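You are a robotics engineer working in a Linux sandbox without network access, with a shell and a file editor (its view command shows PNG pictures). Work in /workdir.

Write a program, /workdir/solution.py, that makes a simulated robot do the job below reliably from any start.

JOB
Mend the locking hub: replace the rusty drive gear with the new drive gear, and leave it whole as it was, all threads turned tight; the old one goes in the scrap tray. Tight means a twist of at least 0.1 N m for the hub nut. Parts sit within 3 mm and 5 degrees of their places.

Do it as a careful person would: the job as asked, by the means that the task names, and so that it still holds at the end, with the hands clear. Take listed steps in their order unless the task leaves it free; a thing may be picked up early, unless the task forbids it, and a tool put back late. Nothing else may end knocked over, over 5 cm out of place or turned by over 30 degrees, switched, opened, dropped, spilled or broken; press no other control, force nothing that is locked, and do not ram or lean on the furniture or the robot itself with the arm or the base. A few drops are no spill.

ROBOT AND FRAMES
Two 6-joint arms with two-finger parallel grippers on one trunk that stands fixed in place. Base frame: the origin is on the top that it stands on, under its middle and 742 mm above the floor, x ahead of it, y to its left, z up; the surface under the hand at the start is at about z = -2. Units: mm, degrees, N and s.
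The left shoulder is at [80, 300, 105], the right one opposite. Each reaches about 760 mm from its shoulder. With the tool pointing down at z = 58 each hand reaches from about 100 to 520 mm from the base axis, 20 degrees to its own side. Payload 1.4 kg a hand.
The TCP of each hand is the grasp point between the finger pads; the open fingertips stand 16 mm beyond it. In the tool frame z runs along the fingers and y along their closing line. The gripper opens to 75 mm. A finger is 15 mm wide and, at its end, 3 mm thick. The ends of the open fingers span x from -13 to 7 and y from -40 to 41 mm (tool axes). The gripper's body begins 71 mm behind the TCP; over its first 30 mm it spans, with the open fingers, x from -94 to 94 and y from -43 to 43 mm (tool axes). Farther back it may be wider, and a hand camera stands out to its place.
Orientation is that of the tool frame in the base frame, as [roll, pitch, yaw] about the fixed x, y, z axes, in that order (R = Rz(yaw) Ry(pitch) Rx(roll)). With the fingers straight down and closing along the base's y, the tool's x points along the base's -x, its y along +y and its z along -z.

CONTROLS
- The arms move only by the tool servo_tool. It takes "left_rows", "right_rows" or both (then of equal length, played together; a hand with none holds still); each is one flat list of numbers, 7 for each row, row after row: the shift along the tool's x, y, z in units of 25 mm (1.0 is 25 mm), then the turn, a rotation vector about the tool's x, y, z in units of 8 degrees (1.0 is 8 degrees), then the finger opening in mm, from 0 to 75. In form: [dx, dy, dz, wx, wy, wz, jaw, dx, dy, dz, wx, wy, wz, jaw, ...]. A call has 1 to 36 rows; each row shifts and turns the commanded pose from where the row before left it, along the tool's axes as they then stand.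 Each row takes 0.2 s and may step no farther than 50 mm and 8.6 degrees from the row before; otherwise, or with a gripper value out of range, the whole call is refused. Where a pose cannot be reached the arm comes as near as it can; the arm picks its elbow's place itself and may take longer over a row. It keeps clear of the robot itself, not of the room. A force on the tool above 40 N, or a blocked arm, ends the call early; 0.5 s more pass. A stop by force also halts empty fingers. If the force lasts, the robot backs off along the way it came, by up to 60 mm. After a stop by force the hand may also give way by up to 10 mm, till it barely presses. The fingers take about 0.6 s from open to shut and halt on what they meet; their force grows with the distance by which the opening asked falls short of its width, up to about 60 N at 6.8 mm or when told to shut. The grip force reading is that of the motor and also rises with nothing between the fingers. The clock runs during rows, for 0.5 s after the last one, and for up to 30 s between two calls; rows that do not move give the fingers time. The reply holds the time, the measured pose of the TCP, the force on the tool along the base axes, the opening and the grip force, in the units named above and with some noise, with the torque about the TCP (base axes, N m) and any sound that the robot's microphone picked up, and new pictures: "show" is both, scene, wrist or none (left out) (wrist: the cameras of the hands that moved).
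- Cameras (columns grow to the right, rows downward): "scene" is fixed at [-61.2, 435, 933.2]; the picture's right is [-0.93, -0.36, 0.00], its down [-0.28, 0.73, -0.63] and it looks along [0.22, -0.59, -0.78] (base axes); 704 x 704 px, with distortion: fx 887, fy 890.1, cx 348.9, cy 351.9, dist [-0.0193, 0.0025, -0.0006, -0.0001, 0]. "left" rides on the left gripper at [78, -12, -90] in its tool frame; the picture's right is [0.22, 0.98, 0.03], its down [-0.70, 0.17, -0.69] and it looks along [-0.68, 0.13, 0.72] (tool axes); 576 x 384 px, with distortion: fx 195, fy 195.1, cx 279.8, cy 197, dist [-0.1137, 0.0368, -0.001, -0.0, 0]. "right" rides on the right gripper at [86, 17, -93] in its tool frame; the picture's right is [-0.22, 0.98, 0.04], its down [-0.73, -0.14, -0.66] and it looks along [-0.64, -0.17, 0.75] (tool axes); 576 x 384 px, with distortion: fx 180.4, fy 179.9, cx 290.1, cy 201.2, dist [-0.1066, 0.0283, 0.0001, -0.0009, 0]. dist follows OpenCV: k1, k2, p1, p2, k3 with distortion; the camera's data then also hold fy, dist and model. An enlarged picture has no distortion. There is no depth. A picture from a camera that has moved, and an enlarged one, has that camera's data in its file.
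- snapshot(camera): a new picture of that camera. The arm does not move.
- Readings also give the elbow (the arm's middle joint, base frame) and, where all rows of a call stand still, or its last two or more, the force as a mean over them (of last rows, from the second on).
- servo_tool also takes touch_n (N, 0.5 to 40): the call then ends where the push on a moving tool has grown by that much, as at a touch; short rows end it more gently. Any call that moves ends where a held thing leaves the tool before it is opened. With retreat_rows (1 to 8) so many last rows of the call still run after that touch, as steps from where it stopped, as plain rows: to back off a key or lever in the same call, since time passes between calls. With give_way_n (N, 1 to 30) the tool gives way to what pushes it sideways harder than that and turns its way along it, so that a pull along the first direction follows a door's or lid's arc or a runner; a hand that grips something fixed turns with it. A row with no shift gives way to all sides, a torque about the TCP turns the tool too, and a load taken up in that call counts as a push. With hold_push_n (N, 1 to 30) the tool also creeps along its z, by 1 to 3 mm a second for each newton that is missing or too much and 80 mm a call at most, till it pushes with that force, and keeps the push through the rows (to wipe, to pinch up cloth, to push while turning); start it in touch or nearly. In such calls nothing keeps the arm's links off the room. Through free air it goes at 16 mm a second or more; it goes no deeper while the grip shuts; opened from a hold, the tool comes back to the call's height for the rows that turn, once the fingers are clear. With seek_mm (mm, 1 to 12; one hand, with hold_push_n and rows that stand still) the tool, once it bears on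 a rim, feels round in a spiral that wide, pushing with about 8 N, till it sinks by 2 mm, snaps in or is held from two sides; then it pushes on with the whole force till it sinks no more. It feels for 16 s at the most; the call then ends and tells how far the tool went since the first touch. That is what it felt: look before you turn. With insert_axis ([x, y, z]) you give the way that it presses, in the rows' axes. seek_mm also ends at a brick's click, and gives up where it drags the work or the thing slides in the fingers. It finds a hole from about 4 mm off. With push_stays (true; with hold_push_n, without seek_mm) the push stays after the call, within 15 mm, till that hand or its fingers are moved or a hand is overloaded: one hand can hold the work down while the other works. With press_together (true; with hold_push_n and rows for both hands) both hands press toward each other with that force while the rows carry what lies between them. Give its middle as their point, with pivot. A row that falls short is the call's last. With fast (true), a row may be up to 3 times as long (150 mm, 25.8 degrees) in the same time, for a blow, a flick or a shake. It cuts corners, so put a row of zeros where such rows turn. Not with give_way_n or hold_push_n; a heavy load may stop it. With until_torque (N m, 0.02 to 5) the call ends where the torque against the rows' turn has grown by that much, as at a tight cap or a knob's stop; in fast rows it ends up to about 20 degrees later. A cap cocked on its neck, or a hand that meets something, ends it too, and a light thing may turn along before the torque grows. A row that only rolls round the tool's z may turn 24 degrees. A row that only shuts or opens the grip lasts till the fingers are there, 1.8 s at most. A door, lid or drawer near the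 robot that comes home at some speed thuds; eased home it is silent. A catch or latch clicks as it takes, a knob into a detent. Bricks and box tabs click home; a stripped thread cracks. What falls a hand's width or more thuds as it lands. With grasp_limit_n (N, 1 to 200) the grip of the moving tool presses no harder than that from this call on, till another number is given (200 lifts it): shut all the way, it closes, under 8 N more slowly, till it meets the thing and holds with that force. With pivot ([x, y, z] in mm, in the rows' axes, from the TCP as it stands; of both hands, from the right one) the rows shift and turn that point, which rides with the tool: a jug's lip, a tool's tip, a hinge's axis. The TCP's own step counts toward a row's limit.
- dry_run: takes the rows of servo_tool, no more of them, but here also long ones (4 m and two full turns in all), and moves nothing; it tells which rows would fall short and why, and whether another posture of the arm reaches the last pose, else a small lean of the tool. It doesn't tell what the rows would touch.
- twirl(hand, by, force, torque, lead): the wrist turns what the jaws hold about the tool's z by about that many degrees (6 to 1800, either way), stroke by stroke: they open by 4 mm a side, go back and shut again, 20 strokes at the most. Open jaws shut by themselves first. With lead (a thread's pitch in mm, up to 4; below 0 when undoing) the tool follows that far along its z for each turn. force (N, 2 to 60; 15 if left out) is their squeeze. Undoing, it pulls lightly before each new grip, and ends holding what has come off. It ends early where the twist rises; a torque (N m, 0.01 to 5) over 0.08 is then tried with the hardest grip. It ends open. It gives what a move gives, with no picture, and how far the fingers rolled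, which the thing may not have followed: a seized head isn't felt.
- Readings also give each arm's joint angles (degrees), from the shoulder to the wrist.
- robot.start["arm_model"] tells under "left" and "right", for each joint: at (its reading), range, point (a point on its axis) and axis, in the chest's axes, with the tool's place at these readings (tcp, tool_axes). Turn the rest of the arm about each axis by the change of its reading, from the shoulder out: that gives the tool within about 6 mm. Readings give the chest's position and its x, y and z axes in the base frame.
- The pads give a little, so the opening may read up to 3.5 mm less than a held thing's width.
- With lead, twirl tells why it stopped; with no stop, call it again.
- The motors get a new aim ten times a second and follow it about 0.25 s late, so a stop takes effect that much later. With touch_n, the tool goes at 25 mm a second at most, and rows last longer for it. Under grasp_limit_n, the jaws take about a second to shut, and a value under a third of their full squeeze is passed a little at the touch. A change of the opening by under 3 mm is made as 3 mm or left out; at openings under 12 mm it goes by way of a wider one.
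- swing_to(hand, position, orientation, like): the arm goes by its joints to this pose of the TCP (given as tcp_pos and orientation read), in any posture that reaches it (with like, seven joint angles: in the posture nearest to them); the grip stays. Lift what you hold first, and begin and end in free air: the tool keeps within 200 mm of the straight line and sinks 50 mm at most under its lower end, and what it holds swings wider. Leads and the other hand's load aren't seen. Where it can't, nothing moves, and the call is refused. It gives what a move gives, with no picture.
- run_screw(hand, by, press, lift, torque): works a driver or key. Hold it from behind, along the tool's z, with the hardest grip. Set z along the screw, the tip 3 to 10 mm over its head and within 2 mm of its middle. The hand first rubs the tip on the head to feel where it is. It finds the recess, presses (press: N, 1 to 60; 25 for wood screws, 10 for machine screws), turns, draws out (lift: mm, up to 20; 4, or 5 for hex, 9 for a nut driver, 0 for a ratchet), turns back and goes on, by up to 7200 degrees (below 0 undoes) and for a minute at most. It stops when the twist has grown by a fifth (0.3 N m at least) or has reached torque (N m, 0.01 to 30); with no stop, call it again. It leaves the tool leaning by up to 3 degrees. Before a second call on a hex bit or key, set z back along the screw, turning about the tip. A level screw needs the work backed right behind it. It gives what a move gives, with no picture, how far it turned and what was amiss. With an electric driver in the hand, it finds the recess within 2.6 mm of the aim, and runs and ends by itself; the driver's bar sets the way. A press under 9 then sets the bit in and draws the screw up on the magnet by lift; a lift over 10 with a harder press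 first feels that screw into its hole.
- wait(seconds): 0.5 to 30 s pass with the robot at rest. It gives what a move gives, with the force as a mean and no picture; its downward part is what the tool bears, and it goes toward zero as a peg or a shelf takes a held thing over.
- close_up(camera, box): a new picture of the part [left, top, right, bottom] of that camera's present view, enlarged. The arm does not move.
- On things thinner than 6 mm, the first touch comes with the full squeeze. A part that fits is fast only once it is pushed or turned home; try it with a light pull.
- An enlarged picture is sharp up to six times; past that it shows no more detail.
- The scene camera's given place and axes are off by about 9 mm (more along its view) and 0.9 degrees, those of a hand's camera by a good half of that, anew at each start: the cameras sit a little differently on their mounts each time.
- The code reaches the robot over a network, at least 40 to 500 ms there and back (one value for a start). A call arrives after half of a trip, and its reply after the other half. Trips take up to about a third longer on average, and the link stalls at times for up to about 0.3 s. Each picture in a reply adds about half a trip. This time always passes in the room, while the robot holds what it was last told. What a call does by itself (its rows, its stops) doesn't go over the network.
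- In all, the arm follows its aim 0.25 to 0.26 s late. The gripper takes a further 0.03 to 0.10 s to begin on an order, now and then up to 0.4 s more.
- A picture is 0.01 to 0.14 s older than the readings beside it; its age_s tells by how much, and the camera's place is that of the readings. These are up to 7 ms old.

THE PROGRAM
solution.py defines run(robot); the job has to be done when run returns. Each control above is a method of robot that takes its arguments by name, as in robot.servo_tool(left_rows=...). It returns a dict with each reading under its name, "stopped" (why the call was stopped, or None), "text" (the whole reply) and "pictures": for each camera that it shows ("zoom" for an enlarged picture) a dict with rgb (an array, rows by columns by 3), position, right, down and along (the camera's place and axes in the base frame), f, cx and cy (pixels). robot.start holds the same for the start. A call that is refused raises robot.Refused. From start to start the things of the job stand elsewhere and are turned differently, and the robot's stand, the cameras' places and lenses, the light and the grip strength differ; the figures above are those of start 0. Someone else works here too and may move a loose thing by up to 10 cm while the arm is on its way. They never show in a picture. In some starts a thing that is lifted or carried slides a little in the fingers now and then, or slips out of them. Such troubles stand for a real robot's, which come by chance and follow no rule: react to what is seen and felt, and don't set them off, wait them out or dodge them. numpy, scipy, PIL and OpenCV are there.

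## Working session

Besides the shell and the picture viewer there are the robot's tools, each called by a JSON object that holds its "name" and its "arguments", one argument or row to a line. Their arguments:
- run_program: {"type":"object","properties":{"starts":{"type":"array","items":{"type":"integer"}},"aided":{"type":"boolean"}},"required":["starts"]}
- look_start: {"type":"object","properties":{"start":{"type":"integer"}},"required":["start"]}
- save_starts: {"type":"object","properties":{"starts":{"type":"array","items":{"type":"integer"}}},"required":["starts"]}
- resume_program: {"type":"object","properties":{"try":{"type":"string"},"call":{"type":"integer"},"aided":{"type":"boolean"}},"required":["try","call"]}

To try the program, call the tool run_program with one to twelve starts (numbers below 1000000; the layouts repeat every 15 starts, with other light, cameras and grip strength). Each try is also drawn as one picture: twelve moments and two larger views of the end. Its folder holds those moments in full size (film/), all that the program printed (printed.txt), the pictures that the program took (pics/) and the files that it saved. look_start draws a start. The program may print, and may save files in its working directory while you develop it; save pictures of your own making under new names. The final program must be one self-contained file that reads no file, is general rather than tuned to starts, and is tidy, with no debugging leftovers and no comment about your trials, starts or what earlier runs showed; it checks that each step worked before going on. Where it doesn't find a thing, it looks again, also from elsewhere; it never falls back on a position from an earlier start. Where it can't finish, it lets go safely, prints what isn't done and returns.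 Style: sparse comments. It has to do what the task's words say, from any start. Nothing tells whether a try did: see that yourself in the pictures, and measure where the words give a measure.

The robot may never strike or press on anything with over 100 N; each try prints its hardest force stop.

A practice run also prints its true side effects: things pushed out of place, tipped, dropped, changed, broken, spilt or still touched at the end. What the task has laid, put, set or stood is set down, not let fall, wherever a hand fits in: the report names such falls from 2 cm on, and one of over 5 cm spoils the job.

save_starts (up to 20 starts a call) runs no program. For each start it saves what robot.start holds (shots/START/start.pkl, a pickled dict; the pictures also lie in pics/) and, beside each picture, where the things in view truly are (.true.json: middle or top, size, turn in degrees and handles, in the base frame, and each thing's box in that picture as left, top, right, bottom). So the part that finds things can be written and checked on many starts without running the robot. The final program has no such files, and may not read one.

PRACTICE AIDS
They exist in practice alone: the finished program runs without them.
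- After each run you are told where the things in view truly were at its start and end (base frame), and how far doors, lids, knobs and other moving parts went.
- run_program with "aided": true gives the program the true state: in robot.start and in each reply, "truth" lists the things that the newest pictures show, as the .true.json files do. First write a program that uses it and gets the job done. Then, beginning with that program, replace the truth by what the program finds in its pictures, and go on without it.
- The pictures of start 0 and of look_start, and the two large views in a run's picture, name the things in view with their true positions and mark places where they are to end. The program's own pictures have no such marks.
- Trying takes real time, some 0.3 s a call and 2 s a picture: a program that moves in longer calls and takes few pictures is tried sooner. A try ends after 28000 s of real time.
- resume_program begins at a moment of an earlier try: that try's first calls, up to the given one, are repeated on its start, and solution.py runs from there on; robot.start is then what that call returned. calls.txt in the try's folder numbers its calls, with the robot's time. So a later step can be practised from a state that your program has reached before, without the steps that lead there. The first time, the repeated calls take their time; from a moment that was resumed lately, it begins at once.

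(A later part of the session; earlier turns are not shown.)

```bash
cd /workdir/dev && cat -n src/f_job.py | sed -n 1,330p
```

```text
     1	
     2	
     3	# ---------------------------------------------------------------- the job
     4	
     5	class Job(Surveyor):
     6	    NUT_JAW, TIGHT = 23., .3
     7	
     8	    def steps(self):
     9	        return [("finding the things", self.take_stock),
    10	                ("bringing the new gear within reach", lambda: self.bring(self.new, self.arm)),
    11	                *((f"undoing nut {i + 1}", lambda i=i: self.remove(self.nuts[i])) for i in range(3)),
    12	                ("taking the cap off", lambda: self.remove(self.cap)),
    13	                ("taking the spring out", lambda: self.remove(self.spring)),
    14	                ("putting the rusty gear in the scrap tray", self.discard),
    15	                ("fitting the new gear", lambda: self.install(self.new)),
    16	                ("putting the spring back", lambda: self.install(self.spring)),
    17	                ("putting the cap back", lambda: self.install(self.cap)),
    18	                *((f"tightening nut {i + 1}", lambda i=i: self.fasten(self.nuts[i])) for i in range(3)),
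    19	                ("taking the hands clear", self.make_way)]
    20	
    21	    def take_stock(self):
    22	        views = self.survey()
    23	        part = lambda kind, *where: Thing(kind, self.hub.spot(*where), self.hub.size, self.hub.spot(*where))
    24	        self.new, self.old = part(NEW_GEAR, GEAR_SEAT), part(OLD_GEAR, GEAR_SEAT)
    25	        self.washer, self.spring, self.cap = part(WASHER, BODY_TOP), part(SPRING, SPRING_SEAT), part(CAP, BODY_TOP)
    26	        self.nuts = [part(NUT, THREAD_TOP, STUD_CIRCLE, a) for a in STUD_ANGLES]
    27	        for nut in self.nuts:
    28	            nut.pose = raised(nut.seat, nut.size * (CAP_TOP + 1 - THREAD_TOP))
    29	        self.bench.things += [self.old, self.spring, self.cap, *self.nuts]
    30	        self.find_tray(views)
    31	        self.search(self.new, [hint.pose[:2, 3] for hint in self.hints(views, self.new, (100, 0), 900)[:3]])
    32	        self.bench.things.append(self.new)
    33	        self.bench.chart(self.bench.bare | (norm(CELLS - self.new.at[:2], axis=2) < 45))
    34	        keep("map", None, views[0], room=self.bench.room, solids=self.bench.solids())
    35	
    36	    # ---- picking up and putting down
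    37	
    38	    def on_hub(self, thing):
    39	        return norm(thing.at[:2] - thing.seat[:2, 3]) < 4 and not thing.tumbled and all(arm.load is not thing for arm in self.arms)
    40	
    41	    def rise(self, pose):
    42	        """How far a thing has to be lifted from this pose before it may go sideways."""
    43	        if norm(pose[:2, 3] - self.hub.at[:2]) < 60:
    44	            return self.hub.spot(STUD_TOP + 6)[2, 3] - pose[2, 3] + min(tilt(pose) / 2, 25)
    45	        return 42.
    46	
    47	    def best_grasp(self, arm, thing, seating=False):
    48	        """The best way to take a thing, if need be one that also suits its seat: (worth, grasp, width)."""
    49	        bench, options, loose = self.bench, [], not self.on_hub(thing)
    50	        grasps = thing.rescues() if thing.tumbled else thing.grasps() + thing.rescues() * (loose and not seating)
    51	        for grasp, width, worth in grasps:
    52	            worth += bench.ease(arm, (thing.pose @ grasp)[None], width + 14, self.rise(thing.pose), [thing], seating and loose)[0]
    53	            if seating and worth > -np.inf:
    54	                worth += bench.ease(arm, thing.seats() @ grasp, width + 12, self.rise(thing.seat), [thing, *self.above(thing)]).max()
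    55	            options.append((worth, grasp, width))
    56	        return max(options, key=lambda option: option[0])
    57	
    58	    def above(self, thing):
    59	        stack = [self.new, self.old, self.spring, self.cap, *self.nuts]
    60	        return stack[stack.index(thing) + 1:]
    61	
    62	    def pick(self, arm, thing, seating=False):
    63	        self.make_way(arm)
    64	        for _ in range(5):
    65	            (worth, grasp, width), before = self.best_grasp(arm, thing, seating), thing.pose
    66	            if worth == -np.inf:
    67	                raise Stuck(f"the hand can't get at the {thing.name}")
    68	            arm.jaw = width + 14
    69	            self.bench.travel(arm, raised(before @ grasp, self.rise(before)))
    70	            if self.on_hub(thing):
    71	                self.sight(arm)
    72	            if not self.inspect(arm, thing, before, 3 if self.on_hub(thing) else 14, 5 if thing is self.spring else 180):
    73	                self.search(thing)
    74	            elif norm(thing.at - before[:3, 3]) < 15 and (thing.tumbled or abs(gap(before, thing.pose)[5]) < 12):
    75	                break
    76	        else:
    77	            raise Stuck(f"the {thing.name} isn't where it seems to be")
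    78	
    79	        def aim():
    80	            if thing.tumbled:
    81	                return min((thing.pose @ other for other, _, _ in thing.rescues()), key=lambda tool: norm(gap(tool, before @ grasp)))
    82	            return frame(thing.at, (0, 0, thing.yaw)) @ grasp
    83	
    84	        arm.settle(raised(aim(), thing.top + 4 - apply(aim(), (0, 0, TIP))[2]), 1)
    85	        self.inspect(arm, thing, thing.pose, 4, 5)
    86	        goal = aim()
    87	        arm.settle(goal, 1)
    88	        arm.grip(0, thing.kind.force)
    89	        log("picked", thing.name, arm.opening, width)
    90	        if abs(arm.opening - width) > (5 if thing.tumbled else 3):
    91	            arm.grip(width + 14)
    92	            raise Stuck(f"the fingers missed the {thing.name}")
    93	        self.lift(arm, thing, goal)
    94	
    95	    def lift(self, arm, thing, tool):
    96	        on_shaft = thing.kind.edges is gear_edges and self.on_hub(thing)
    97	        arm.load, arm.hold, arm.width = thing, inv(tool) @ thing.pose, arm.opening
    98	        rise = self.rise(thing.pose)
    99	        if on_shaft:
   100	            self.shed_washer(arm, tool @ arm.hold)
   101	        arm.move(raised(tool, rise), pace=6)
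   102	        arm.settle(raised(tool, rise), 3)
   103	        self.check_hold(arm)
   104	
   105	    def shed_washer(self, arm, seat):
   106	        """Keeps a lifted gear on the shaft until the washer, which may cling to it, is seen on its seat."""
   107	        washer = self.washer
   108	        for height in (15, 28):
   109	            arm.move(raised(seat @ inv(arm.hold), height), pace=8)
   110	            for count in range(1, 50):
   111	                if self.inspect(arm, washer, washer.seat, 1, doubt=(.5, .5, .5, .3, .3, .1), sure=.5):
   112	                    break
   113	                if count % 15 == 0:
   114	                    self.sink(arm, seat)
   115	                self.wriggle(arm, raised(seat, height), 2.5)
   116	            else:
   117	                raise Stuck("the washer clings to the gear")
   118	
   119	    def wriggle(self, arm, pose, width):
   120	        """Circles and twists the held thing about a pose."""
   121	        twist, tool = 100 / max(arm.load.radius, 20), inv(arm.hold)
   122	        arm.press(*(pose @ frame([*polar(width * swell, 45 * i), 0], (0, 0, twist * swell * np.sin(i / 2))) @ tool
   123	                    for i, swell in enumerate(np.sin(np.linspace(0, np.pi, 34)))), pace=6)
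   124	
   125	    def check_hold(self, arm):
   126	        """Notes how the held thing sits in the fingers, and tells whether it was seen."""
   127	        thing, guess = arm.load, arm.pose @ arm.hold
   128	        if not any(self.inspect(arm, thing, guess, *doubt) for doubt in
   129	                   ((3, 25 if thing is self.new else 5, (1, 1, 1.5, 1.5, 1.5, 2), .33), (10, 25, (2, 2, 5, 8, 8, 4), .27))):
   130	            fit = self.discern(arm, thing, guess)
   131	            if fit.share < .27:
   132	                return False
   133	            thing.pose = fit.pose
   134	        arm.hold = inv(arm.pose) @ thing.pose
   135	        if apply(arm.pose, (0, 0, TIP))[2] > thing.top + 1:
   136	            arm.let_go()
   137	            raise Stuck(f"the {thing.name} stayed behind")
   138	        return True
   139	
   140	    def lower(self, arm, goal, beyond):
   141	        """Goes down to goal and on until something bears the hand; returns how far above goal that is."""
   142	        aim = height = arm.pose[2, 3] - goal[2, 3]
   143	        while height - aim < 5.5 and height > -beyond:
   144	            aim -= 4.5
   145	            arm.press(raised(goal, aim))
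   146	            height = arm.pose[2, 3] - goal[2, 3]
   147	        log("lowered", height)
   148	        return height
   149	
   150	    def set_down(self, arm, pose):
   151	        """Stands the held thing at a pose that the hand is over."""
   152	        self.check_hold(arm)
   153	        thing, goal = arm.load, pose @ inv(arm.hold)
   154	        arm.move(raised(goal, 8), pace=10)
   155	        height = self.lower(arm, goal, 10)
   156	        arm.relax()
   157	        if abs(height) > 8:
   158	            self.bench.chart(self.bench.bare & (norm(CELLS - pose[:2, 3], axis=2) > thing.radius + 10))
   159	            raise Stuck(f"the {thing.name} found no level ground")
   160	        arm.let_go()
   161	        arm.move(raised(arm.pose, 42), pace=10)
   162	        if thing.tumbled or not self.inspect(arm, thing, frame(thing.at, (0, 0, thing.yaw)), 6, 15, sure=.28):
   163	            self.search(thing)
   164	
   165	    def placings(self, arm, spots, z, receiver=None):
   166	        """Poses of the held thing at these spots, as upright as the hand can make it, and how well the hands fit."""
   167	        thing, tool = arm.load, inv(arm.hold)
   168	        lie = frame(w=unit(np.cross((0, 0, 1), tool[:3, 2])) * max(0, 180 - tilt(tool) - 36 * (abs(tool[2, 1]) < .6)))
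   169	        hull = apply(lie, thing.hull())
   170	        lie = frame(-np.r_[hull.mean(0)[:2], hull[:, 2].min()]) @ lie
   171	        poses = np.array([frame([*spot, z], (0, 0, bearing(spot - arm.base) + turn - heading(lie @ tool))) @ lie
   172	                          for spot in spots for turn in (-80, -40, 0, 40, 80)])
   173	        worth = self.bench.ease(arm, poses @ tool, arm.opening + 16, 42)
   174	        if tilt(lie) > 45:
   175	            again = [[hand(pose[:3, 3] + (0, 0, 9), bearing(pose[:3, 2]) + a, lean) for pose in poses] for a, lean in ((0, -36), (180, 36))]
   176	            worth += np.max([self.bench.ease(arm, np.array(tools), 2 * thing.radius + 12, 42) for tools in again], 0).clip(-200)
   177	        elif receiver:
   178	            worth += np.max([self.bench.ease(receiver, poses @ grasp, width + 14, 50) for grasp, width, _ in thing.grasps()[::3]], 0)
   179	        return poses, worth
   180	
   181	    def free_spot(self, arm, receiver):
   182	        bench, thing, spots = self.bench, arm.load, CELLS[::3, ::3].reshape(-1, 2)
   183	        room = np.minimum(bench.room_at(spots), beside(spots, bench.solids()).min(1)) - thing.radius
   184	        reach = np.max([abs(norm(spots - user.base, axis=1) - 250) for user in (arm, receiver)], 0)
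   185	        ample = 14 if receiver is not arm else 90 if tilt(arm.hold) < 140 else 45
   186	        merit = np.minimum(room, ample) - .1 * reach - .03 * norm(spots - self.hub.at[:2], axis=1)
   187	        ranked = [i for i in np.argsort(-merit) if room[i] > min(ample / 2, 12) and reach[i] < 195]
   188	        for chosen in filter(None, (ranked[:60], ranked[60:500:4])):
   189	            poses, worth = self.placings(arm, spots[chosen], bench.level, receiver)
   190	            if worth.max() > -np.inf:
   191	                return poses[np.argmax(worth + np.repeat(merit[chosen], 5))]
   192	        raise Stuck(f"there is no room to put the {thing.name} down")
   193	
   194	    def park(self, arm, receiver=None):
   195	        """Puts the held thing on the bare table, where this hand or the receiver can take it."""
   196	        bench, thing = self.bench, arm.load
   197	        for _ in range(4):
   198	            pose = self.free_spot(arm, receiver or arm)
   199	            bench.travel(arm, raised(pose @ inv(arm.hold), 42))
   200	            view = arm.look()
   201	            view.cover(apply(inv(arm.mount) @ arm.hold, thing.hull(3)))
   202	            taken = cv2.morphologyEx((bench.votes(view) < 0).astype(np.uint8), cv2.MORPH_OPEN, np.ones((7, 7))) > 0
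   203	            taken &= norm(CELLS - pose[:2, 3], axis=2) < thing.radius + 8
   204	            log("park", thing.name, pose[:2, 3], taken.sum())
   205	            keep("park", arm, view, spot=pose)
   206	            if taken.sum() < 6:
   207	                break
   208	            bench.chart(bench.bare & ~taken)
   209	        self.set_down(arm, pose)
   210	
   211	    def bring(self, thing, arm):
   212	        """Stands a thing up and moves it over the table until this hand can take it."""
   213	        for _ in range(6):
   214	            carrier = next((other for other in self.arms if other.load), None)
   215	            if carrier is arm or not (carrier or thing.tumbled or self.best_grasp(arm, thing, thing is not self.old)[0] == -np.inf):
   216	                return
   217	            if not carrier:
   218	                carrier = max(self.arms, key=lambda other: self.best_grasp(other, thing)[0] + 40 * (other is arm))
   219	                self.pick(carrier, thing)
   220	            self.park(carrier, carrier if tilt(carrier.hold) < 140 else arm)
   221	            self.make_way(arm)
   222	        raise Stuck(f"the {thing.name} can't be brought within reach")
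   223	
   224	    def fetch(self, thing, arm):
   225	        self.bring(thing, arm)
   226	        if arm.load is not thing:
   227	            self.pick(arm, thing, seating=thing is not self.old)
   228	
   229	    # ---- taking the hub apart
   230	
   231	    def remove(self, thing):
   232	        arm = self.arm
   233	        if thing.kind is NUT and self.on_hub(thing):
   234	            self.unscrew(thing)
   235	        elif self.on_hub(thing):
   236	            self.pick(arm, thing)
   237	        else:
   238	            self.fetch(thing, arm)
   239	        self.park(arm)
   240	
   241	    def tray_spot(self, arm):
   242	        gear, floor = self.old, self.tray.solids()[:1]
   243	        spots = CELLS[::3, ::3].reshape(-1, 2)
   244	        room = -beside(spots, floor)[:, 0] - gear.radius
   245	        poses, worth = self.placings(arm, spots[room > 12], floor[0, 5])
   246	        worth += np.repeat(np.minimum(room[room > 12], 30), 5)
   247	        return poses[np.argmax(worth)] if worth.max() > -np.inf else None
   248	
   249	    def discard(self):
   250	        gear = self.old
   251	        arm = next((arm for arm in self.arms if arm.load), self.arm)
   252	        self.fetch(gear, arm)
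   253	        if self.tray_spot(arm) is None:
   254	            arm = self.bench.other(arm)
   255	            self.fetch(gear, arm)
   256	        for _ in range(4):
   257	            pose, before = self.tray_spot(arm), self.tray.at
   258	            if pose is None:
   259	                raise Stuck("the scrap tray is out of reach")
   260	            for q in self.bench.vantages(arm, before)[:1]:
   261	                self.bench.go(arm, q)
   262	            view = arm.look()
   263	            view.cover(apply(inv(arm.mount) @ arm.hold, gear.hull(3)))
   264	            keep("tray", arm, view)
   265	            self.find_tray([view])
   266	            if norm(self.tray.at - before) < 12:
   267	                break
   268	        pose = self.tray_spot(arm)
   269	        self.bench.travel(arm, raised(pose @ inv(arm.hold), 42))
   270	        self.set_down(arm, pose)
   271	        if beside(gear.middle, self.tray.solids()[:1])[0] > -gear.height / 2:
   272	            raise Stuck("the rusty gear isn't in the scrap tray")
   273	
   274	    # ---- putting it together
   275	
   276	    def seat_for(self, arm, seen=True):
   277	        """Of the held thing's equal ways to sit, the one that suits the hand best."""
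   278	        thing = arm.load
   279	        worth = self.bench.ease(arm, thing.seats() @ inv(arm.hold), arm.opening + 10, self.rise(thing.seat))
   280	        if worth.max() == -np.inf or not seen:
   281	            self.back_off()
   282	            self.park(arm)
   283	            raise Stuck(f"the {thing.name} sat askew in the fingers")
   284	        return thing.seats()[np.argmax(worth)]
   285	
   286	    def install(self, thing):
   287	        arm = self.arm
   288	        self.fetch(thing, arm)
   289	        rise = self.rise(thing.seat)
   290	        self.bench.travel(arm, raised(self.seat_for(arm) @ inv(arm.hold), rise))
   291	        entry = self.hub.spot(thing.kind.entry)[2, 3] - thing.seat[2, 3]
   292	        for above in (5, 2.5, 1.5):
   293	            self.sight(arm)
   294	            seat = self.seat_for(arm, self.check_hold(arm))
   295	            log("over seat", gap(seat, thing.pose), truth_of(thing.name, self.hub))
   296	            arm.settle(raised(seat @ inv(arm.hold), entry + above), .5)
   297	        if not self.sink(arm, seat):
   298	            raise Stuck(f"the {thing.name} doesn't go home")
   299	        arm.let_go(10)
   300	        arm.move(raised(arm.pose, min(rise, 25)), pace=8)
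   301	        self.sight(arm)
   302	        self.inspect(arm, thing, seat, 2, 5)
   303	        log("seated", gap(seat, thing.pose), truth_of(thing.name, self.hub))
   304	        arm.move(raised(seat @ inv(arm.hold), rise), pace=12)
   305	
   306	    def sink(self, arm, seat):
   307	        """Lowers the held thing onto its seat, wriggling it wherever it sticks."""
   308	        for force, width in ((4, 2), (5, 3.5), (10, 2), (20, 2), (0, 0)):
   309	            height = self.lower(arm, seat @ inv(arm.hold), 4)
   310	            if height < 1.5 or not force:
   311	                break
   312	            self.wriggle(arm, raised(seat, height - force), width)
   313	        arm.relax()
   314	        return -4 < height < 2.5
   315	
   316	    # ---- nuts
   317	
   318	    def on_nut(self, nut, yaw, high):
   319	        return hand(nut.at + (0, 0, TIP + high), yaw)
   320	
   321	    def plan_stroke(self, nut, way):
   322	        """How high to take a nut, at which heading, and to which heading it can be turned."""
   323	        arm, strokes = self.arm, []
   324	        out = bearing(nut.at[:2] - arm.base)
   325	        turns = way * np.arange(-180, 181, 4)
   326	        yaws = out + wrap(nut.yaw - out, 60) + turns
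   327	        for high in (4, 5, 6, 7):
   328	            q, fine = arm.joints_for([self.on_nut(nut, yaw, high) for yaw in yaws], spare=4)
   329	            shut, wide = (self.bench.clearance(arm, q, jaw, [nut, self.hub]) for jaw in (15 * nut.size, self.NUT_JAW))
   330	            for margin, cost in ((2, 0), (.7, 32)):
```

```bash
cd /workdir/dev && cat -n src/f_job.py | sed -n 330,500p; cat devrun.py; cat x_drop.py; cat mk; cat rel
```

```text
   330	            for margin, cost in ((2, 0), (.7, 32)):
   331	                for i in np.flatnonzero(fine & (wide > margin) & (turns % 60 == 0)):
   332	                    run = np.cumprod((fine & (shut > margin + .6))[i:]) * (wide[i:] > margin)
   333	                    if run[3:].any():
   334	                        count = np.flatnonzero(run)[-1]
   335	                        strokes.append((min(count, 50) - 3 * high - cost, high, yaws[i], yaws[i + count]))
   336	        if not strokes:
   337	            raise Stuck("there is no room to turn a nut")
   338	        return max(strokes)[1:]
   339	
   340	    def swivel(self, nut, yaw, high, turn, first=(), **options):
   341	        """Turns the hand about a nut to this heading and height, after the first poses."""
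   342	        arm = self.arm
   343	        out, pose = bearing(nut.at[:2] - arm.base), [arm.pose, *first][-1]
   344	        start, low = out + wrap(heading(pose) - out), pose[2, 3] - nut.at[2] - TIP
   345	        shares = np.linspace(0, 1, int(abs(yaw - start) / turn) + 2)[1:]
   346	        poses = [self.on_nut(nut, start + t * (yaw - start), low + t * (high - low)) for t in shares]
   347	        return arm.follow(arm.joints_for([*first, *poses])[0], fast=turn > 8.4, **options)
   348	
   349	    def gauge(self, nut, doubt=.7):
   350	        """Notes the height and turn of a nut on its stud and returns that height in the hub's measure."""
   351	        if not self.inspect(self.arm, nut, nut.pose, 1, 30, (.4, .4, doubt, .3, .3, 4)):
   352	            nut.lost = True
   353	            raise Stuck("a nut isn't on its stud")
   354	        nut.pose = frame([*nut.seat[:2, 3], nut.at[2]], (0, 0, nut.yaw))
   355	        return (nut.at[2] - self.hub.at[2]) / nut.size
   356	
   357	    def reach_nut(self, nut, way):
   358	        arm = self.arm
   359	        arm.jaw = self.NUT_JAW
   360	        self.bench.travel(arm, self.on_nut(nut, self.plan_stroke(nut, way)[1], self.rise(nut.pose) + 4))
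   361	        self.sight(arm)
   362	        return self.gauge(nut, 1.5)
   363	
   364	    def take_nut(self, nut, way, force):
   365	        """Grips a nut by its flats at the start of a stroke; returns its height, the fingers' and the stroke's ends."""
   366	        arm, clear = self.arm, self.rise(nut.pose) + 4
   367	        for _ in range(3):
   368	            high, start, end = self.plan_stroke(nut, way)
   369	            self.swivel(nut, start, clear, 16, between(arm.pose, self.on_nut(nut, heading(arm.pose), clear), 6))
   370	            height = self.gauge(nut)
   371	            start += wrap(nut.yaw - start, 60)
   372	            if not arm.joints_for(self.on_nut(nut, start, high), spare=.5)[1] or way * (end - start) < 10:
   373	                high, start, end = self.plan_stroke(nut, way)
   374	                self.swivel(nut, start, clear, 16)
   375	            arm.settle(self.on_nut(nut, start, clear - 4), 1.5, 1)
   376	            arm.settle(self.on_nut(nut, start, high), 1.3)
   377	            arm.grip(0, force)
   378	            log("stroke", height, high, start, end, arm.opening, gap(self.on_nut(nut, start, high), arm.pose), truth_of("nut", self.hub, nut.at))
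   379	            if 10 < arm.opening / nut.size < 16:
   380	                return height, high, start, end
   381	            arm.grip(self.NUT_JAW)
   382	            self.back_off()
   383	            self.sight(arm)
   384	        raise Stuck("the fingers miss a nut")
   385	
   386	    def unscrew(self, nut):
   387	        arm = self.arm
   388	        self.reach_nut(nut, 1)
   389	        for _ in range(90):
   390	            height, high, start, end = self.take_nut(nut, 1, NUT.force)
   391	            climb = PITCH * (end - start) / 360
   392	            nut.pose = frame(nut.at + (0, 0, nut.size * climb), (0, 0, end))
   393	            if not self.swivel(nut, end, high, 10) and height + climb > THREAD_TOP - 3.5:
   394	                before = arm.pose
   395	                arm.move(raised(before, 8), pace=2.5)
   396	                log("pulled", arm.pose[2, 3] - before[2, 3])
   397	                if arm.pose[2, 3] > before[2, 3] + 4.5 and arm.opening > 9:
   398	                    nut.seat = raised(nut.pose, -.3)
   399	                    return self.lift(arm, nut, self.on_nut(nut, end, high))
   400	                arm.press(before if arm.opening > 9 else arm.pose, pace=4)
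   401	            arm.grip(self.NUT_JAW)
   402	        raise Stuck("a nut doesn't come off")
   403	
   404	    def fasten(self, nut):
   405	        arm = self.arm
   406	        if not self.on_hub(nut):
   407	            self.install(nut)
   408	        self.reach_nut(nut, -1)
   409	        for _ in range(90):
   410	            height, high, start, end = self.take_nut(nut, -1, 28)
   411	            climb = PITCH * (end - start) / 360
   412	            push = 3 if height > THREAD_TOP - 1 else 0
   413	            near = height + climb < CAP_TOP + 2
   414	            stopped = self.swivel(nut, end, high + climb * nut.size - push, 4 if near else 10, until_torque=.12)
   415	            turned = (heading(arm.pose) - start - 30) % -360 + 30
   416	            nut.pose = frame(nut.at + (0, 0, nut.size * PITCH * turned / 360), (0, 0, start + turned))
   417	            arm.grip(self.NUT_JAW)
   418	            if (stopped or height < CAP_TOP + .6) and self.cinch(nut):
   419	                return arm.move(raised(arm.pose, self.rise(nut.pose)), pace=8)
   420	        raise Stuck("a nut doesn't run down")
   421	
   422	    def cinch(self, nut):
   423	        """Turns a nut on in small steps; tells whether it bore the full twist down on the cap."""
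   424	        arm = self.arm
   425	        height, high, start, end = self.take_nut(nut, -1, 200)
   426	        arm.relax()
   427	        aim, twists = heading(arm.pose), [0.]
   428	        while np.mean(twists[-2:]) < self.TIGHT and len(twists) < 45:
   429	            aim -= np.clip((self.TIGHT + .17 - twists[-1]) / .19, .3, 2)
   430	            arm.press(self.on_nut(nut, aim, high))
   431	            twists.append(arm.torque[2])
   432	        log("cinched", np.array(twists[-3:]), len(twists), height, wrap(heading(arm.pose) - start), truth_of("nut", self.hub, nut.at))
   433	        nut.pose = frame(nut.at, (0, 0, heading(arm.pose)))
   434	        arm.relax()
   435	        arm.grip(self.NUT_JAW)
   436	        return np.mean(twists[-2:]) >= self.TIGHT and height < CAP_TOP + 2.5
   437	
   438	    # ---- the whole
   439	
   440	    def back_off(self):
   441	        """Lifts each hand straight up and out of whatever it was doing."""
   442	        top = self.hub.spot(STUD_TOP + 10)[2, 3] if self.hub else 130
   443	        for arm in self.arms:
   444	            foot = arm.load.at[2] if arm.load else arm.pose[2, 3] - TIP
   445	            if foot < top:
   446	                if not arm.load:
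   447	                    arm.grip(max(arm.jaw, arm.opening + 8))
   448	                poses = [raised(arm.pose, dz) for dz in np.arange(0, top - foot, 4)]
   449	                arm.move(poses[max(0, np.cumprod(arm.joints_for(poses)[1]).sum() - 1)], pace=8)
   450	
   451	    def recover(self, thing):
   452	        """Finds a thing that got away; it may well have fallen onto its seat."""
   453	        if norm(self.arm.pose[:2, 3] - thing.seat[:2, 3]) < 20:
   454	            self.sight(self.arm)
   455	            guesses = [thing.pose] + [raised(thing.seat, dz) for dz in (0, -6, 10, 20)]
   456	            thing.lost = not any(self.inspect(self.arm, thing, guess, 3, sure=.42) for guess in guesses)
   457	        if thing.lost:
   458	            self.search(thing)
   459	
   460	    def attempt(self, action, tries=7):
   461	        """Repeats an action until it works; returns the last trouble if it never does."""
   462	        for count in range(tries):
   463	            try:
   464	                if count:
   465	                    self.back_off()
   466	                for thing in self.bench.things:
   467	                    if thing.lost:
   468	                        self.recover(thing)
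   469	                action()
   470	                return None
   471	            except (Stuck, self.scene.robot.Refused, ValueError, IndexError) as trouble:
   472	                log("TROUBLE", repr(trouble), [(f.name, f.lineno) for f in traceback.extract_tb(trouble.__traceback__)][2:])
   473	                last = trouble
   474	        return last
   475	
   476	    def unload(self, arm):
   477	        """Puts down whatever a hand holds: on a free spot, or else right under it."""
   478	        if arm.load and self.attempt(lambda: arm.load and self.park(arm), 2) and arm.load:
   479	            self.lower(arm, raised(arm.pose, self.bench.level - arm.load.at[2]), 10)
   480	            arm.relax()
   481	            arm.let_go()
   482	
   483	    def give_up(self):
   484	        for thing in self.bench.things:
   485	            thing.lost = False
   486	        for action in (self.back_off, *(lambda arm=arm: self.unload(arm) for arm in self.arms), self.back_off, self.make_way):
   487	            self.attempt(action, 1)
   488	
   489	
   490	def run(robot):
   491	    job = Job(robot)
   492	    steps = job.steps()
   493	    for i, (_, action) in enumerate(steps):
   494	        trouble = job.attempt(action)
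   495	        if trouble:
   496	            print(f"Stopped: {trouble}. Not done:", "; ".join(name for name, _ in steps[i:]))
   497	            return job.give_up()
   498	    print("The hub is mended and the rusty gear is in the scrap tray.")
def must(job,f,n=7):
    t=job.attempt(f,n)
    if t: raise t
def run(robot):
    global SPY
    SPY=Spy(robot); first=0
    if FROM: job=restore(f'{FROM[0]}/state{FROM[1]}.pkl'); first=FROM[1]
    else: job=Job(SPY)
    try:
        for i,(what,f) in enumerate(job.steps()):
            if i<first: continue
            checkpoint(job,i)
            if i>=UPTO: break
            must(job,f)
        else: checkpoint(job,i+1)
        if 'extra' in globals(): extra(job)
    except Exception:
        log(traceback.format_exc()); print(what,traceback.format_exc()[-200:]); log('=== step GIVEUP'); job.give_up()
import random
_rnd=random.Random()
def drop(job,arm,goal):
    path=job.bench.route(arm,arm.joints_for(goal)[0]); k=_rnd.randrange(0,max(1,len(path)-2)); thing=arm.load
    if k>25: arm.follow(path[:k-5]); path=path[k-5:]; k=5
    real=arm.robot
    class R:
        def servo_tool(s,**o):
            r=o[arm.side+'_rows']
            for i in range(k,len(r)//7): r[7*i+6]=min(75,arm.width+6)
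            return real.servo_tool(**o)
    arm.robot=R()
    try: arm.follow(path[:k+4])
    except Stuck: pass
    arm.robot=real
    arm.load=None; thing.lost=True; SPY.wait(seconds=3); job.scene.look(); log('DROP',thing.name,thing.middle.round(),'hub',job.hub.at,truth_of(thing.name,job.hub,np.r_[thing.middle[:2],-500]))
def drills(job,thing,n):
    for i in range(n):
        arm=job.arm
        must(job,lambda:job.fetch(thing,arm),4); log('FETCHED',thing.name)
        drop(job,arm,raised(job.seat_for(arm)@inv(arm.hold),job.rise(thing.seat)))
        checkpoint(job,100+_K[0])
        job.back_off()
    must(job,lambda:job.remove(thing),4); log('PARKED',thing.name)
def extra(job):
    st=job.steps(); k=int(abs(SPY.start['left_tcp_pos'][0]+SPY.start['right_tcp_pos'][2])*10+.5)%4==0; log('MODE',k)
    if k: return drills(job,job.nuts[0],12)
    for i in (3,4,5,6,7): must(job,st[i][1])
    checkpoint(job,8)
    for t,n in ((job.spring,3),(job.cap,3),(job.new,3)):
        try: drills(job,t,n)
        except Stuck as e:
            log('GAVE UP',t.name,e); job.back_off()
            if job.arm.load: job.unload(job.arm)
            if t.lost: job.bench.things.remove(t); t.pose=frame((900,0,0))
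#!/bin/bash
# mk FROM UPTO extra...
cd /workdir/dev; (cat src/*.py devlog.py; echo "FROM=$1; UPTO=$2"; cat devrun.py "${@:3}") > ../solution.py; python3 -m py_compile ../solution.py; rm -rf ../__pycache__; date
#!/usr/bin/env python3
import glob,re,ast,sys
src=''.join(open(p).read() for p in sorted(glob.glob('/workdir/dev/src/*.py')))
src=''.join(l for l in src.splitlines(True) if not re.match(r'\s+(log|keep)\(',l))
ast.parse(src)
out=sys.argv[1] if len(sys.argv)>1 else '/workdir/solution.py'
open(out,'w').write(src)
print(out,src.count('\n'),'lines; longest',max(map(len,src.splitlines())),[w for w in ('truth','traceback','pickle','open(','SPY') if w in src])
```

```bash
cd /workdir/dev && cat devlog.py | head -80; cat lg; ls ../runs/035_start13 | head -30; grep -n "TROUBLE" ../runs/035_start13/*.txt | head; grep -n "TROUBLE" ../runs/035_start14/*.txt | head
```

```text
import os, pickle, sys, time, traceback
np.set_printoptions(precision=2, suppress=True, linewidth=200, legacy='1.25')
_LOG = open('log.txt', 'w', buffering=1)
def log(*a): print(*[round(float(x),2) if isinstance(x,(float,np.floating)) else x for x in a], file=_LOG)
class Spy:
    def __init__(s, robot):
        s.r = robot; s.start = robot.start; s.Refused = robot.Refused; s.n = 0; s.last = robot.start; s.truth = robot.start.get('truth')
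    def __getattr__(s, name):
        def call(**k):
            o = getattr(s.r, name)(**k); s.n += 1
            s.truth = o.get('truth', s.truth)
            if 'time_s' in o and 'left_tcp_pos' in o:
                s.last = o
                h = k.get('hand') or ('left' if 'left_rows' in k else 'right')
                extra = [l for l in o['text'].split('\n') if not l.startswith(('time_s', 'left_', 'right_', 'chest')) and 'joints allow' not in l and 'stops so far' not in l]
                opts = ' '.join(f'{a[:6]}={b}' for a, b in k.items() if not a.endswith('rows'))
                f = lambda v: ','.join(str(x) for x in v)
                log(f"   #{s.n} {name[:2]} {h[0]} {len(k.get(h+'_rows',[]))//7} {opts} t={o['time_s']:.0f} p={f(o[h+'_tcp_pos'])} o={f(o[h+'_orientation'])} F={f(o[h+'_contact_force'])} T={f(o[h+'_torque'])} j={o[h+'_opening']} g={o[h+'_grasp_force']}", *(['!!', o['stopped'] or '', *extra] if extra or o['stopped'] else []))
            return o
        return call
def truth_of(name, hub, near=None):
    name = {'new gear': 'new drive', 'rusty gear': 'rusty', 'cap': 'hub cap'}.get(name, name)
    T = [t for t in SPY.truth or [] if name in t['name'] and 'centre' in t]
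    if not T: return ''
    t = min(T, key=lambda t: norm(np.array(t['centre']) - (near if near is not None else hub.at + (0, 0, 200))))
    return 'T', t['centre'], t['yaw'], t['tilt']
_K = [0]
os.makedirs('keep', exist_ok=True)
def keep(tag, arm, v, skip=False, **k):
    if skip: return
    d = dict(tag=tag, call=SPY.n, jpg=cv2.imencode('.jpg', v.rgb, [1, 96, cv2.IMWRITE_JPEG_SAMPLING_FACTOR, cv2.IMWRITE_JPEG_SAMPLING_FACTOR_444])[1], f=v.f, c=v.c, dist=v.dist, open=cv2.imencode('.png', v.open)[1], camera=v.pose, pose=arm.pose if arm else None, jaw=arm.opening if arm else 0, truth=SPY.truth, **k)
    pickle.dump(d, open(f'keep/{_K[0]:03d}.pkl', 'wb')); _K[0] += 1
class _P(pickle.Pickler):
    def persistent_id(s, o):
        if isinstance(o, Spy): return 'SPY'
        if isinstance(o, (Kind, type)) or callable(o):
            for n, g in globals().items():
                if g is o and (isinstance(o, Kind) or n in ('Kind','Fit') or getattr(o, '__module__', '') == __name__): return n
class _U(pickle.Unpickler):
    def persistent_load(s, n): return globals()[n]
def checkpoint(job, i):
    _P(open(f'state{i}.pkl', 'wb')).dump((SPY.n, job)); log('=== step', i, 'begins after call', SPY.n, 'cpu', round(time.process_time()), 'rss', __import__('resource').getrusage(0).ru_maxrss//1024)
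def restore(path):
    SPY.n, job = _U(open('/workdir/runs/' + path, 'rb')).load(); return job
#!/usr/bin/env python3
import sys,re
run,a,b=sys.argv[1],int(sys.argv[2]),int(sys.argv[3]); n=0; brief=len(sys.argv)>4
for l in open(f'/workdir/runs/{run}/log.txt'):
    m=re.match(r'   #(\d+)',l)
    if m: n=int(m[1])
    if a<=n<=b and '#miss' not in l and not (brief and m): print(re.sub(r' T=\S+| t=\d+|grasp_=','',l.strip())[:170])
calls.txt
film
film.png
keep
log.txt
pics
printed.txt
solution.py
state0.pkl
state1.pkl
state198.pkl
state2.pkl
state207.pkl
state212.pkl
state217.pkl
state3.pkl
state8.pkl
../runs/035_start13/log.txt:758:TROUBLE Stuck('there is no clear way for the hand') [('fetch', 1531), ('pick', 1373), ('travel', 1024), ('go', 1018), ('route', 1014)]
../runs/035_start13/log.txt:759:TROUBLE Stuck('there is no clear way for the hand') [('fetch', 1531), ('pick', 1373), ('travel', 1024), ('go', 1018), ('route', 1014)]
../runs/035_start13/log.txt:760:TROUBLE Stuck('there is no clear way for the hand') [('fetch', 1531), ('pick', 1373), ('travel', 1024), ('go', 1018), ('route', 1014)]
../runs/035_start13/log.txt:761:TROUBLE Stuck('there is no clear way for the hand') [('fetch', 1531), ('pick', 1373), ('travel', 1024), ('go', 1018), ('route', 1014)]
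../runs/035_start13/log.txt:797:TROUBLE Stuck('there is no clear way for the hand') [('fetch', 1529), ('bring', 1523), ('pick', 1373), ('travel', 1024), ('go', 1018), ('route', 1014)]
../runs/035_start13/log.txt:798:TROUBLE Stuck('there is no clear way for the hand') [('fetch', 1529), ('bring', 1523), ('pick', 1373), ('travel', 1024), ('go', 1018), ('route', 1014)]
../runs/035_start13/log.txt:799:TROUBLE Stuck('there is no clear way for the hand') [('fetch', 1529), ('bring', 1523), ('pick', 1373), ('travel', 1024), ('go', 1018), ('route', 1014)]
../runs/035_start13/log.txt:800:TROUBLE Stuck('there is no clear way for the hand') [('fetch', 1529), ('bring', 1523), ('pick', 1373), ('travel', 1024), ('go', 1018), ('route', 1014)]
../runs/035_start14/log.txt:471:TROUBLE Stuck('there is no clear way for the hand') [('fetch', 1529), ('bring', 1523), ('pick', 1373), ('travel', 1024), ('go', 1018), ('route', 1014)]
../runs/035_start14/log.txt:472:TROUBLE Stuck('there is no clear way for the hand') [('fetch', 1529), ('bring', 1523), ('pick', 1373), ('travel', 1024), ('go', 1018), ('route', 1014)]
../runs/035_start14/log.txt:473:TROUBLE Stuck('there is no clear way for the hand') [('fetch', 1529), ('bring', 1523), ('pick', 1373), ('travel', 1024), ('go', 1018), ('route', 1014)]
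../runs/035_start14/log.txt:474:TROUBLE Stuck('there is no clear way for the hand') [('fetch', 1529), ('bring', 1523), ('pick', 1373), ('travel', 1024), ('go', 1018), ('route', 1014)]
```

```bash
cd /workdir/dev && cat dv.py | head -60; cat m7.py; cat ed.py
```

```text
import os,pickle,glob,json,sys,time
os.environ.setdefault('OMP_NUM_THREADS','1');os.environ.setdefault('OPENBLAS_NUM_THREADS','1')
for _f in sorted(glob.glob(os.path.dirname(os.path.abspath(__file__))+'/src/*.py')): exec(compile(open(_f).read(),_f,'exec'))
np.set_printoptions(precision=2,suppress=True,linewidth=170)
def pose_r(r,h):
    T=frame(r[h+'_tcp_pos']); T[:3,:3]=Rotation.from_euler('xyz',r[h+'_orientation'],degrees=True).as_matrix(); return T
def draw(v,uvs,k=1.5,crop=None,cols=((0,255,0),(255,0,255),(255,255,0)),gain=1,txt=None):
    im=cv2.resize(np.clip(v.rgb[...,::-1]*float(gain),0,255).astype(np.uint8),None,fx=k,fy=k,interpolation=cv2.INTER_CUBIC if k>=1 else cv2.INTER_AREA)
    for uv,col in zip(uvs,cols):
        for p in uv:
            if abs(p).max()<3000: cv2.circle(im,tuple(int(x) for x in np.round(((p+.5)*k-.5)*16)),16 if k>1 else 10,col,-1,cv2.LINE_AA,4)
    if crop is not None: im=np.ascontiguousarray(im[int(crop[1]*k):int(crop[3]*k),int(crop[0]*k):int(crop[2]*k)])
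    if txt: cv2.putText(im,txt,(4,16),0,.5,(0,255,255),1,cv2.LINE_AA)
    return im
def uv_of(shot,T):
    v,c,m=shot; M=inv(c)@T; uv=v.normals(M,m(inv(M)[:3,3]))[0]; return uv[v.shows(uv)]
def tile(ims,cols,out='t.png'):
    H=max(i.shape[0] for i in ims);W=max(i.shape[1] for i in ims); m=np.zeros((-(-len(ims)//cols)*H,cols*W,3),np.uint8)
    for k,i in enumerate(ims):
        r,c=divmod(k,cols); m[r*H:r*H+i.shape[0],c*W:c*W+i.shape[1]]=i
    cv2.imwrite('/workdir/dev/'+out,m)
def truth_hub(tr):
    nuts=np.array([t['centre'] for t in tr if t['name']=='hub nut']); cap=[t for t in tr if t['name']=='hub cap'][0]
    s=np.mean(np.array(cap['size'])/[84,77,68]); z=[t for t in tr if t['name']=='scrap tray'][0]['foot_top_z'][0]
    return frame([*nuts.mean(0)[:2],z],[0,0,cap['yaw']+90]),s
def bundle(groups,G,names,prior=.5,rounds=5,sig=(2,1.5,1,.7,.6),verbose=True):
    """groups: list of dict(shots=[(view,cam,modelfn(G,eye))],T,guess,doubt). Shape derivative by nearest-sample matching."""
    from scipy.spatial import cKDTree
    for it in range(rounds):
        sg=sig[min(it,len(sig)-1)]; data=[]
        for g in groups:
            Js=[];Jg=[];off=[];val=[]
            for v,c,m in g['shots']:
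                M=inv(c)@g['T']; eye=inv(M)[:3,3]; E0=m(G,eye); uv,n=v.normals(M,E0); ok=v.shows(uv)
                if ok.sum()<2: continue
                E=E0[ok];uv=uv[ok];n=n[ok]
                pl,wo=v.edges(uv,n,E[:,7].astype(int),10); off.append(pl[:,20]); val.append(wo[:,20]*E[:,6])
                Js.append(np.stack([((v.project(apply(M@step(d),E[:,:3]))-uv)*n).sum(1) for d in 1e-3*np.eye(6)],1)*1e3)
                cols=[]
                for k in names:
                    E1=m({**G,k:G[k]+1e-4},eye)
                    P=E1[ok,:3] if len(E1)==len(E0) else E1[cKDTree(E1[:,:3]).query(E[:,:3])[1],:3]
                    dd=((v.project(apply(M,P))-uv)*n).sum(1)*1e4; cols.append(np.where(abs(dd)<100,dd,0))
                Jg.append(np.stack(cols,1))
            data.append([np.concatenate(a) for a in(Js,Jg,off,val)])
        y=np.zeros(len(names)); xs=[np.zeros(6) for g in groups]
        for inner in range(25):
            A=np.eye(len(names))/prior**2; b=np.zeros(len(names)); keep=[]
            for g,(J,Jg,off,val),x in zip(groups,data,xs):
                w=val/(1+((off-J@x-Jg@y)/sg)**2)**2/sg**2; D=np.array(g['doubt'],float)**-2
                Pm=inv(J.T*w@J+np.diag(D)); C=Jg.T*w@J; r=J.T*w@off+D*gap(g['T'],g['guess'])
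                A+=Jg.T*w@Jg-C@Pm@C.T; b+=Jg.T*w@off-C@Pm@r; keep.append((Pm,C,r))
            y=np.linalg.solve(A,b); xs=[Pm@(r-C.T@y) for Pm,C,r in keep]
        for k,d in zip(names,y): G[k]=float(G[k]+d)
        sh=[]
        for g,x,(J,Jg,off,val) in zip(groups,xs,data):
            g['T']=g['T']@step(x); sh.append(np.mean(np.exp(-.5*((off-J@x-Jg@y)/.8)**2)*(val>0)))
        if verbose: print('round',it,'share',np.round(np.mean(sh),3),'max step',np.round(abs(y).max(),2))
    print({k:round(G[k],2) for k in names}); return np.sqrt(np.diag(inv(A)))
def kept(run,tag=None):
from dv import *
def load(run,i):
    job=state(run,i); job.bench.chart(job.bench.bare); return job
def show(job,thing,tag):
    for arm in job.arms:
        for seating in (True,False):
            if seating and (arm is not job.arm or thing.tumbled): continue
            t=time.time(); w,g,wd=job.best_grasp(arm,thing,seating); T=thing.pose@g
            print(tag,arm.side,seating,round(w,1),'head',round(float(heading(T))),'tilt',round(180-tilt(T)),'rel',round(tilt(g)),'width',round(wd,1),f'{time.time()-t:.1f}s')
            if w>-np.inf and not seating:
                arm.load,arm.hold,arm.opening=thing,inv(g),wd; t=time.time()
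                try: P=job.free_spot(arm,arm if tilt(arm.hold)<140 else job.arm); print('   →',P[:3,3],round(tilt(P)),f'{time.time()-t:.1f}s')
                except Stuck as e: print('  ',e)
                arm.load=None
job=load('033_start13',1); show(job,job.new,'13 new')
job=load('033_start5',1); show(job,job.new,'5 new')
job=load('033_start3',1); show(job,job.new,'3 new')
job=load('033_start3',8); show(job,job.new,'3 new later');job.spring.pose=frame((366,-137,job.bench.level),(0,0,35)); show(job,job.spring,'3 spring')
job=load('033_start10',8); job.new.pose=frame(job.hub.at+(10,-45,56),(10,0,0)); show(job,job.new,'10 new')
job=load('033_start7',8); show(job,job.new,'7 new later'); job.cap.pose=frame((322,-120,23),(0,0,200))@frame(w=(0,100,0))@frame((0,0,-34)); show(job,job.cap,'7 cap')
import glob
def sub(a,b,n=1):
    hits=[p for p in sorted(glob.glob('/workdir/dev/src/*.py')) if a in open(p).read()]
    assert len(hits)==1,(len(hits),a[:70])
    s=open(hits[0]).read(); assert n==0 or s.count(a)==n,(s.count(a),a[:70]); open(hits[0],'w').write(s.replace(a,b))
def span(a,b,new):
    hits=[p for p in sorted(glob.glob('/workdir/dev/src/*.py')) if a in open(p).read()]
    assert len(hits)==1,(len(hits),a[:70])
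    s=open(hits[0]).read(); i=s.index(a); j=s.index(b,i+1) if b else len(s); open(hits[0],'w').write(s[:i]+new+s[j:])
```

```bash
cd /workdir/dev && sed -n 60,100p dv.py; sed -n 725,762p ../runs/035_start13/log.txt | grep -v '#miss' | cut -c1-210; echo; sed -n 445,475p ../runs/035_start14/log.txt | grep -v '#miss'| cut -c1-210; ls ../runs/035_start14
```

```text
def kept(run,tag=None):
    out=[]
    for i,f in enumerate(sorted(glob.glob(f'/workdir/runs/{run}/keep/*.pkl'))):
        k=pickle.load(open(f,'rb')); k['i']=i
        if tag and not k['tag'].startswith(tag): continue
        k['rgb']=cv2.imdecode(k['jpg'],1); C=k['camera']
        v=View(dict(rgb=k['rgb'],f=k['f'][0],fy=k['f'][1],cx=k['c'][0],cy=k['c'][1],dist=k['dist'],position=C[:3,3],right=C[:3,0],down=C[:3,1],along=C[:3,2])); v.open=cv2.imdecode(k['open'],0); k['v']=v; out.append(k)
    return out
def uv_of(shot,T):
    v,m=shot[0],shot[-1]; M=inv(v.pose if len(shot)==2 else shot[1])@T; uv=v.normals(M,m(inv(M)[:3,3]))[0]; return uv[v.shows(uv)]
def state(run,i):
    class U(pickle.Unpickler):
        def persistent_load(s,n): return globals().get(n)
    return U(open(f'/workdir/runs/{run}/state{i}.pkl','rb')).load()[1]
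log=keep=lambda *a,**k:None
inspect washer right 0.8 [ 0.35 -0.09  0.08 -0.03  0.   -0.  ]
   #453 se r 8  t=837 p=186.7,-121.9,144.8 o=179.7,0.7,-173.9 F=-0.8,-1.6,-1.8 T=0.02,0.02,-0.04 j=43.0 g=59.9
inspect rusty gear right 0.38 [ 0.75 -0.69  1.43 -0.21 -0.37  0.49]
   #455 se r 20  t=843 p=222.7,-414.6,205.4 o=-180.0,12.7,145.4 F=0.3,0.3,-1.9 T=0.0,0.02,-0.05 j=43.0 g=60.4
tray [ 230.66 -365.64    3.19] 17.1 [169.98 122.93]
   #457 se r 7  t=846 p=262.7,-363.5,69.3 o=179.3,1.0,165.9 F=0.4,-0.6,-0.5 T=0.0,-0.05,-0.04 j=43.0 g=59.7
inspect rusty gear right 0.36 [ 0.01  0.04  0.15 -0.07 -0.45  0.02]
   #459 se r 5  t=848 p=261.3,-364.2,36.7 o=179.3,0.6,165.7 F=0.2,-0.4,-0.7 T=0.01,0.06,0.02 j=43.0 g=60.5
   #460 se r 3  t=849 p=262.5,-364.9,33.3 o=179.3,0.6,165.7 F=0.3,-0.5,-0.1 T=0.01,0.0,0.01 j=43.0 g=59.7
   #461 se r 3  t=851 p=261.7,-364.1,28.9 o=179.3,0.4,165.7 F=0.8,0.7,0.7 T=0.06,0.03,-0.02 j=43.0 g=60.3
   #462 se r 3  t=852 p=262.4,-364.2,25.4 o=179.3,0.4,165.7 F=-0.3,0.2,1.7 T=-0.02,0.03,0.0 j=43.0 g=60.0
   #463 se r 3  t=853 p=262.5,-364.1,25.2 o=179.3,0.4,165.8 F=-0.4,0.3,5.9 T=-0.09,0.06,0.01 j=43.0 g=60.0
lowered -2.63
   #464 se r 3  t=855 p=262.2,-363.8,25.7 o=179.2,0.3,165.8 F=-1.4,-0.2,-1.9 T=-0.01,-0.04,0.01 j=43.0 g=60.2
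   #465 se r 1 grasp_=200 t=856 p=262.2,-364.1,25.7 o=179.2,0.3,165.7 F=-1.5,0.4,0.0 T=0.02,-0.02,-0.01 j=55.0 g=0.1
   #466 se r 6  t=858 p=263.4,-364.3,67.4 o=179.2,0.3,165.6 F=-0.4,0.5,-2.0 T=-0.01,-0.01,-0.01 j=55.0 g=0.1
inspect rusty gear right 0.54 [-0.7  -1.16 -0.59 -0.82  0.12  0.31]
=== step 8 begins after call 467 cpu 49 rss 282
   #468 se r 10  t=861 p=247.3,-561.6,67.9 o=-178.2,0.4,129.2 F=-0.9,1.9,-0.2 T=0.01,-0.04,0.01 j=50.8 g=0.0
inspect spring right 0.0 [ 0.  0.  0.  0. -0.  0.]
   #470 se r 8  t=864 p=292.1,-586.0,201.3 o=167.4,20.4,93.1 F=-0.2,0.4,-0.6 T=-0.06,0.02,0.02 j=75.0 g=0.0
discern spring right 0.8 [ 192.79 -546.01   10.92] [ 193.14 -546.52   12.76] 2.29 ('T', [199.0, -546.0, 8.0], -139.0, 0)
TROUBLE Stuck('there is no clear way for the hand') [('fetch', 1531), ('pick', 1373), ('travel', 1024), ('go', 1018), ('route', 1014)]
TROUBLE Stuck('there is no clear way for the hand') [('fetch', 1531), ('pick', 1373), ('travel', 1024), ('go', 1018), ('route', 1014)]
TROUBLE Stuck('there is no clear way for the hand') [('fetch', 1531), ('pick', 1373), ('travel', 1024), ('go', 1018), ('route', 1014)]
TROUBLE Stuck('there is no clear way for the hand') [('fetch', 1531), ('pick', 1373), ('travel', 1024), ('go', 1018), ('route', 1014)]
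GAVE UP spring there is no clear way for the hand

   #278 se r 1 grasp_=40 t=550 p=306.9,-547.5,14.3 o=179.3,1.5,-155.6 F=-0.4,0.2,0.7 T=0.01,0.03,0.01 j=12.2 g=35.7
picked nut 12.2 12.4
   #279 se r 9  t=553 p=308.2,-546.6,55.9 o=179.1,1.4,-155.5 F=0.2,-0.2,-1.7 T=0.01,-0.01,0.01 j=12.2 g=36.0
inspect nut right 0.49 [ 0.68 -1.11  0.71  0.21  0.09 -0.33]
FETCHED nut
   #281 se r 28  t=560 p=183.6,-89.6,138.3 o=178.3,-0.6,177.4 F=0.0,0.5,0.9 T=0.0,0.0,0.02 j=18.2 g=0.1 !!  heard: thud
   #282 wa r 0 second=3 t=564 p=183.6,-89.6,138.3 o=178.3,-0.6,177.4 F=-0.1,-0.5,0.8 T=-0.01,0.0,0.03 j=18.2 g=0.0
DROP nut [187. -92. 123.] hub [153.4  -85.48  -1.55] ('T', [215.0, -120.0, 19.0], 92.0, 0)
=== step 162 begins after call 283 cpu 52 rss 266
   #284 se r 1 grasp_=200 t=566 p=183.7,-89.4,138.3 o=178.3,-0.6,177.0 F=-0.2,-0.6,0.2 T=0.0,-0.02,0.02 j=26.2 g=0.1
   #285 se r 2  t=567 p=183.7,-89.4,138.3 o=178.3,-0.6,177.0 F=0.5,-0.6,1.2 T=-0.01,0.02,0.03 j=26.2 g=0.1
behold right 0.85 0.85 [-0.28  0.68  0.1   0.09  0.04 -0.01]
inspect nut right 0.09 [ -3.43  -0.75  -0.48  -0.15   0.26 -24.31]
inspect nut right 0.16 [ 1.37 -1.69 -1.12  0.15  0.07  5.24]
inspect nut right 0.15 [-0.8  -3.09 -0.82  0.04 -0.12  7.92]
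inspect nut right 0.11 [ 3.67  3.72 -1.48  0.07  0.07 15.44]
inspect nut right 0.06 [ 2.95  1.99  0.11  0.    0.02 14.64]
   #293 se r 10  t=574 p=202.4,-162.7,204.1 o=178.2,13.1,-137.8 F=0.2,-0.2,0.4 T=0.01,-0.01,-0.01 j=74.9 g=0.1
discern nut right 0.36 [ 204.75 -131.38   55.28] [ 196.2  -140.2    58.67] 0.16 ('T', [215.0, -120.0, 19.0], 92.0, 0)
   #296 se r 34  t=586 p=168.5,-71.0,218.8 o=-166.3,-1.3,-2.4 F=1.2,0.5,-0.1 T=0.03,0.01,0.01 j=74.9 g=0.0
discern nut right 0.82 [ 213.02 -117.75   25.28] [ 211.77 -119.35   23.66] 0.6 ('T', [215.0, -120.0, 19.0], 92.0, 0)
TROUBLE Stuck('there is no clear way for the hand') [('fetch', 1529), ('bring', 1523), ('pick', 1373), ('travel', 1024), ('go', 1018), ('route', 1014)]
TROUBLE Stuck('there is no clear way for the hand') [('fetch', 1529), ('bring', 1523), ('pick', 1373), ('travel', 1024), ('go', 1018), ('route', 1014)]
TROUBLE Stuck('there is no clear way for the hand') [('fetch', 1529), ('bring', 1523), ('pick', 1373), ('travel', 1024), ('go', 1018), ('route', 1014)]
TROUBLE Stuck('there is no clear way for the hand') [('fetch', 1529), ('bring', 1523), ('pick', 1373), ('travel', 1024), ('go', 1018), ('route', 1014)]
Traceback (most recent call last):
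calls.txt
film
film.png
keep
log.txt
pics
printed.txt
solution.py
state0.pkl
state1.pkl
state145.pkl
state150.pkl
state162.pkl
state2.pkl
state3.pkl
```

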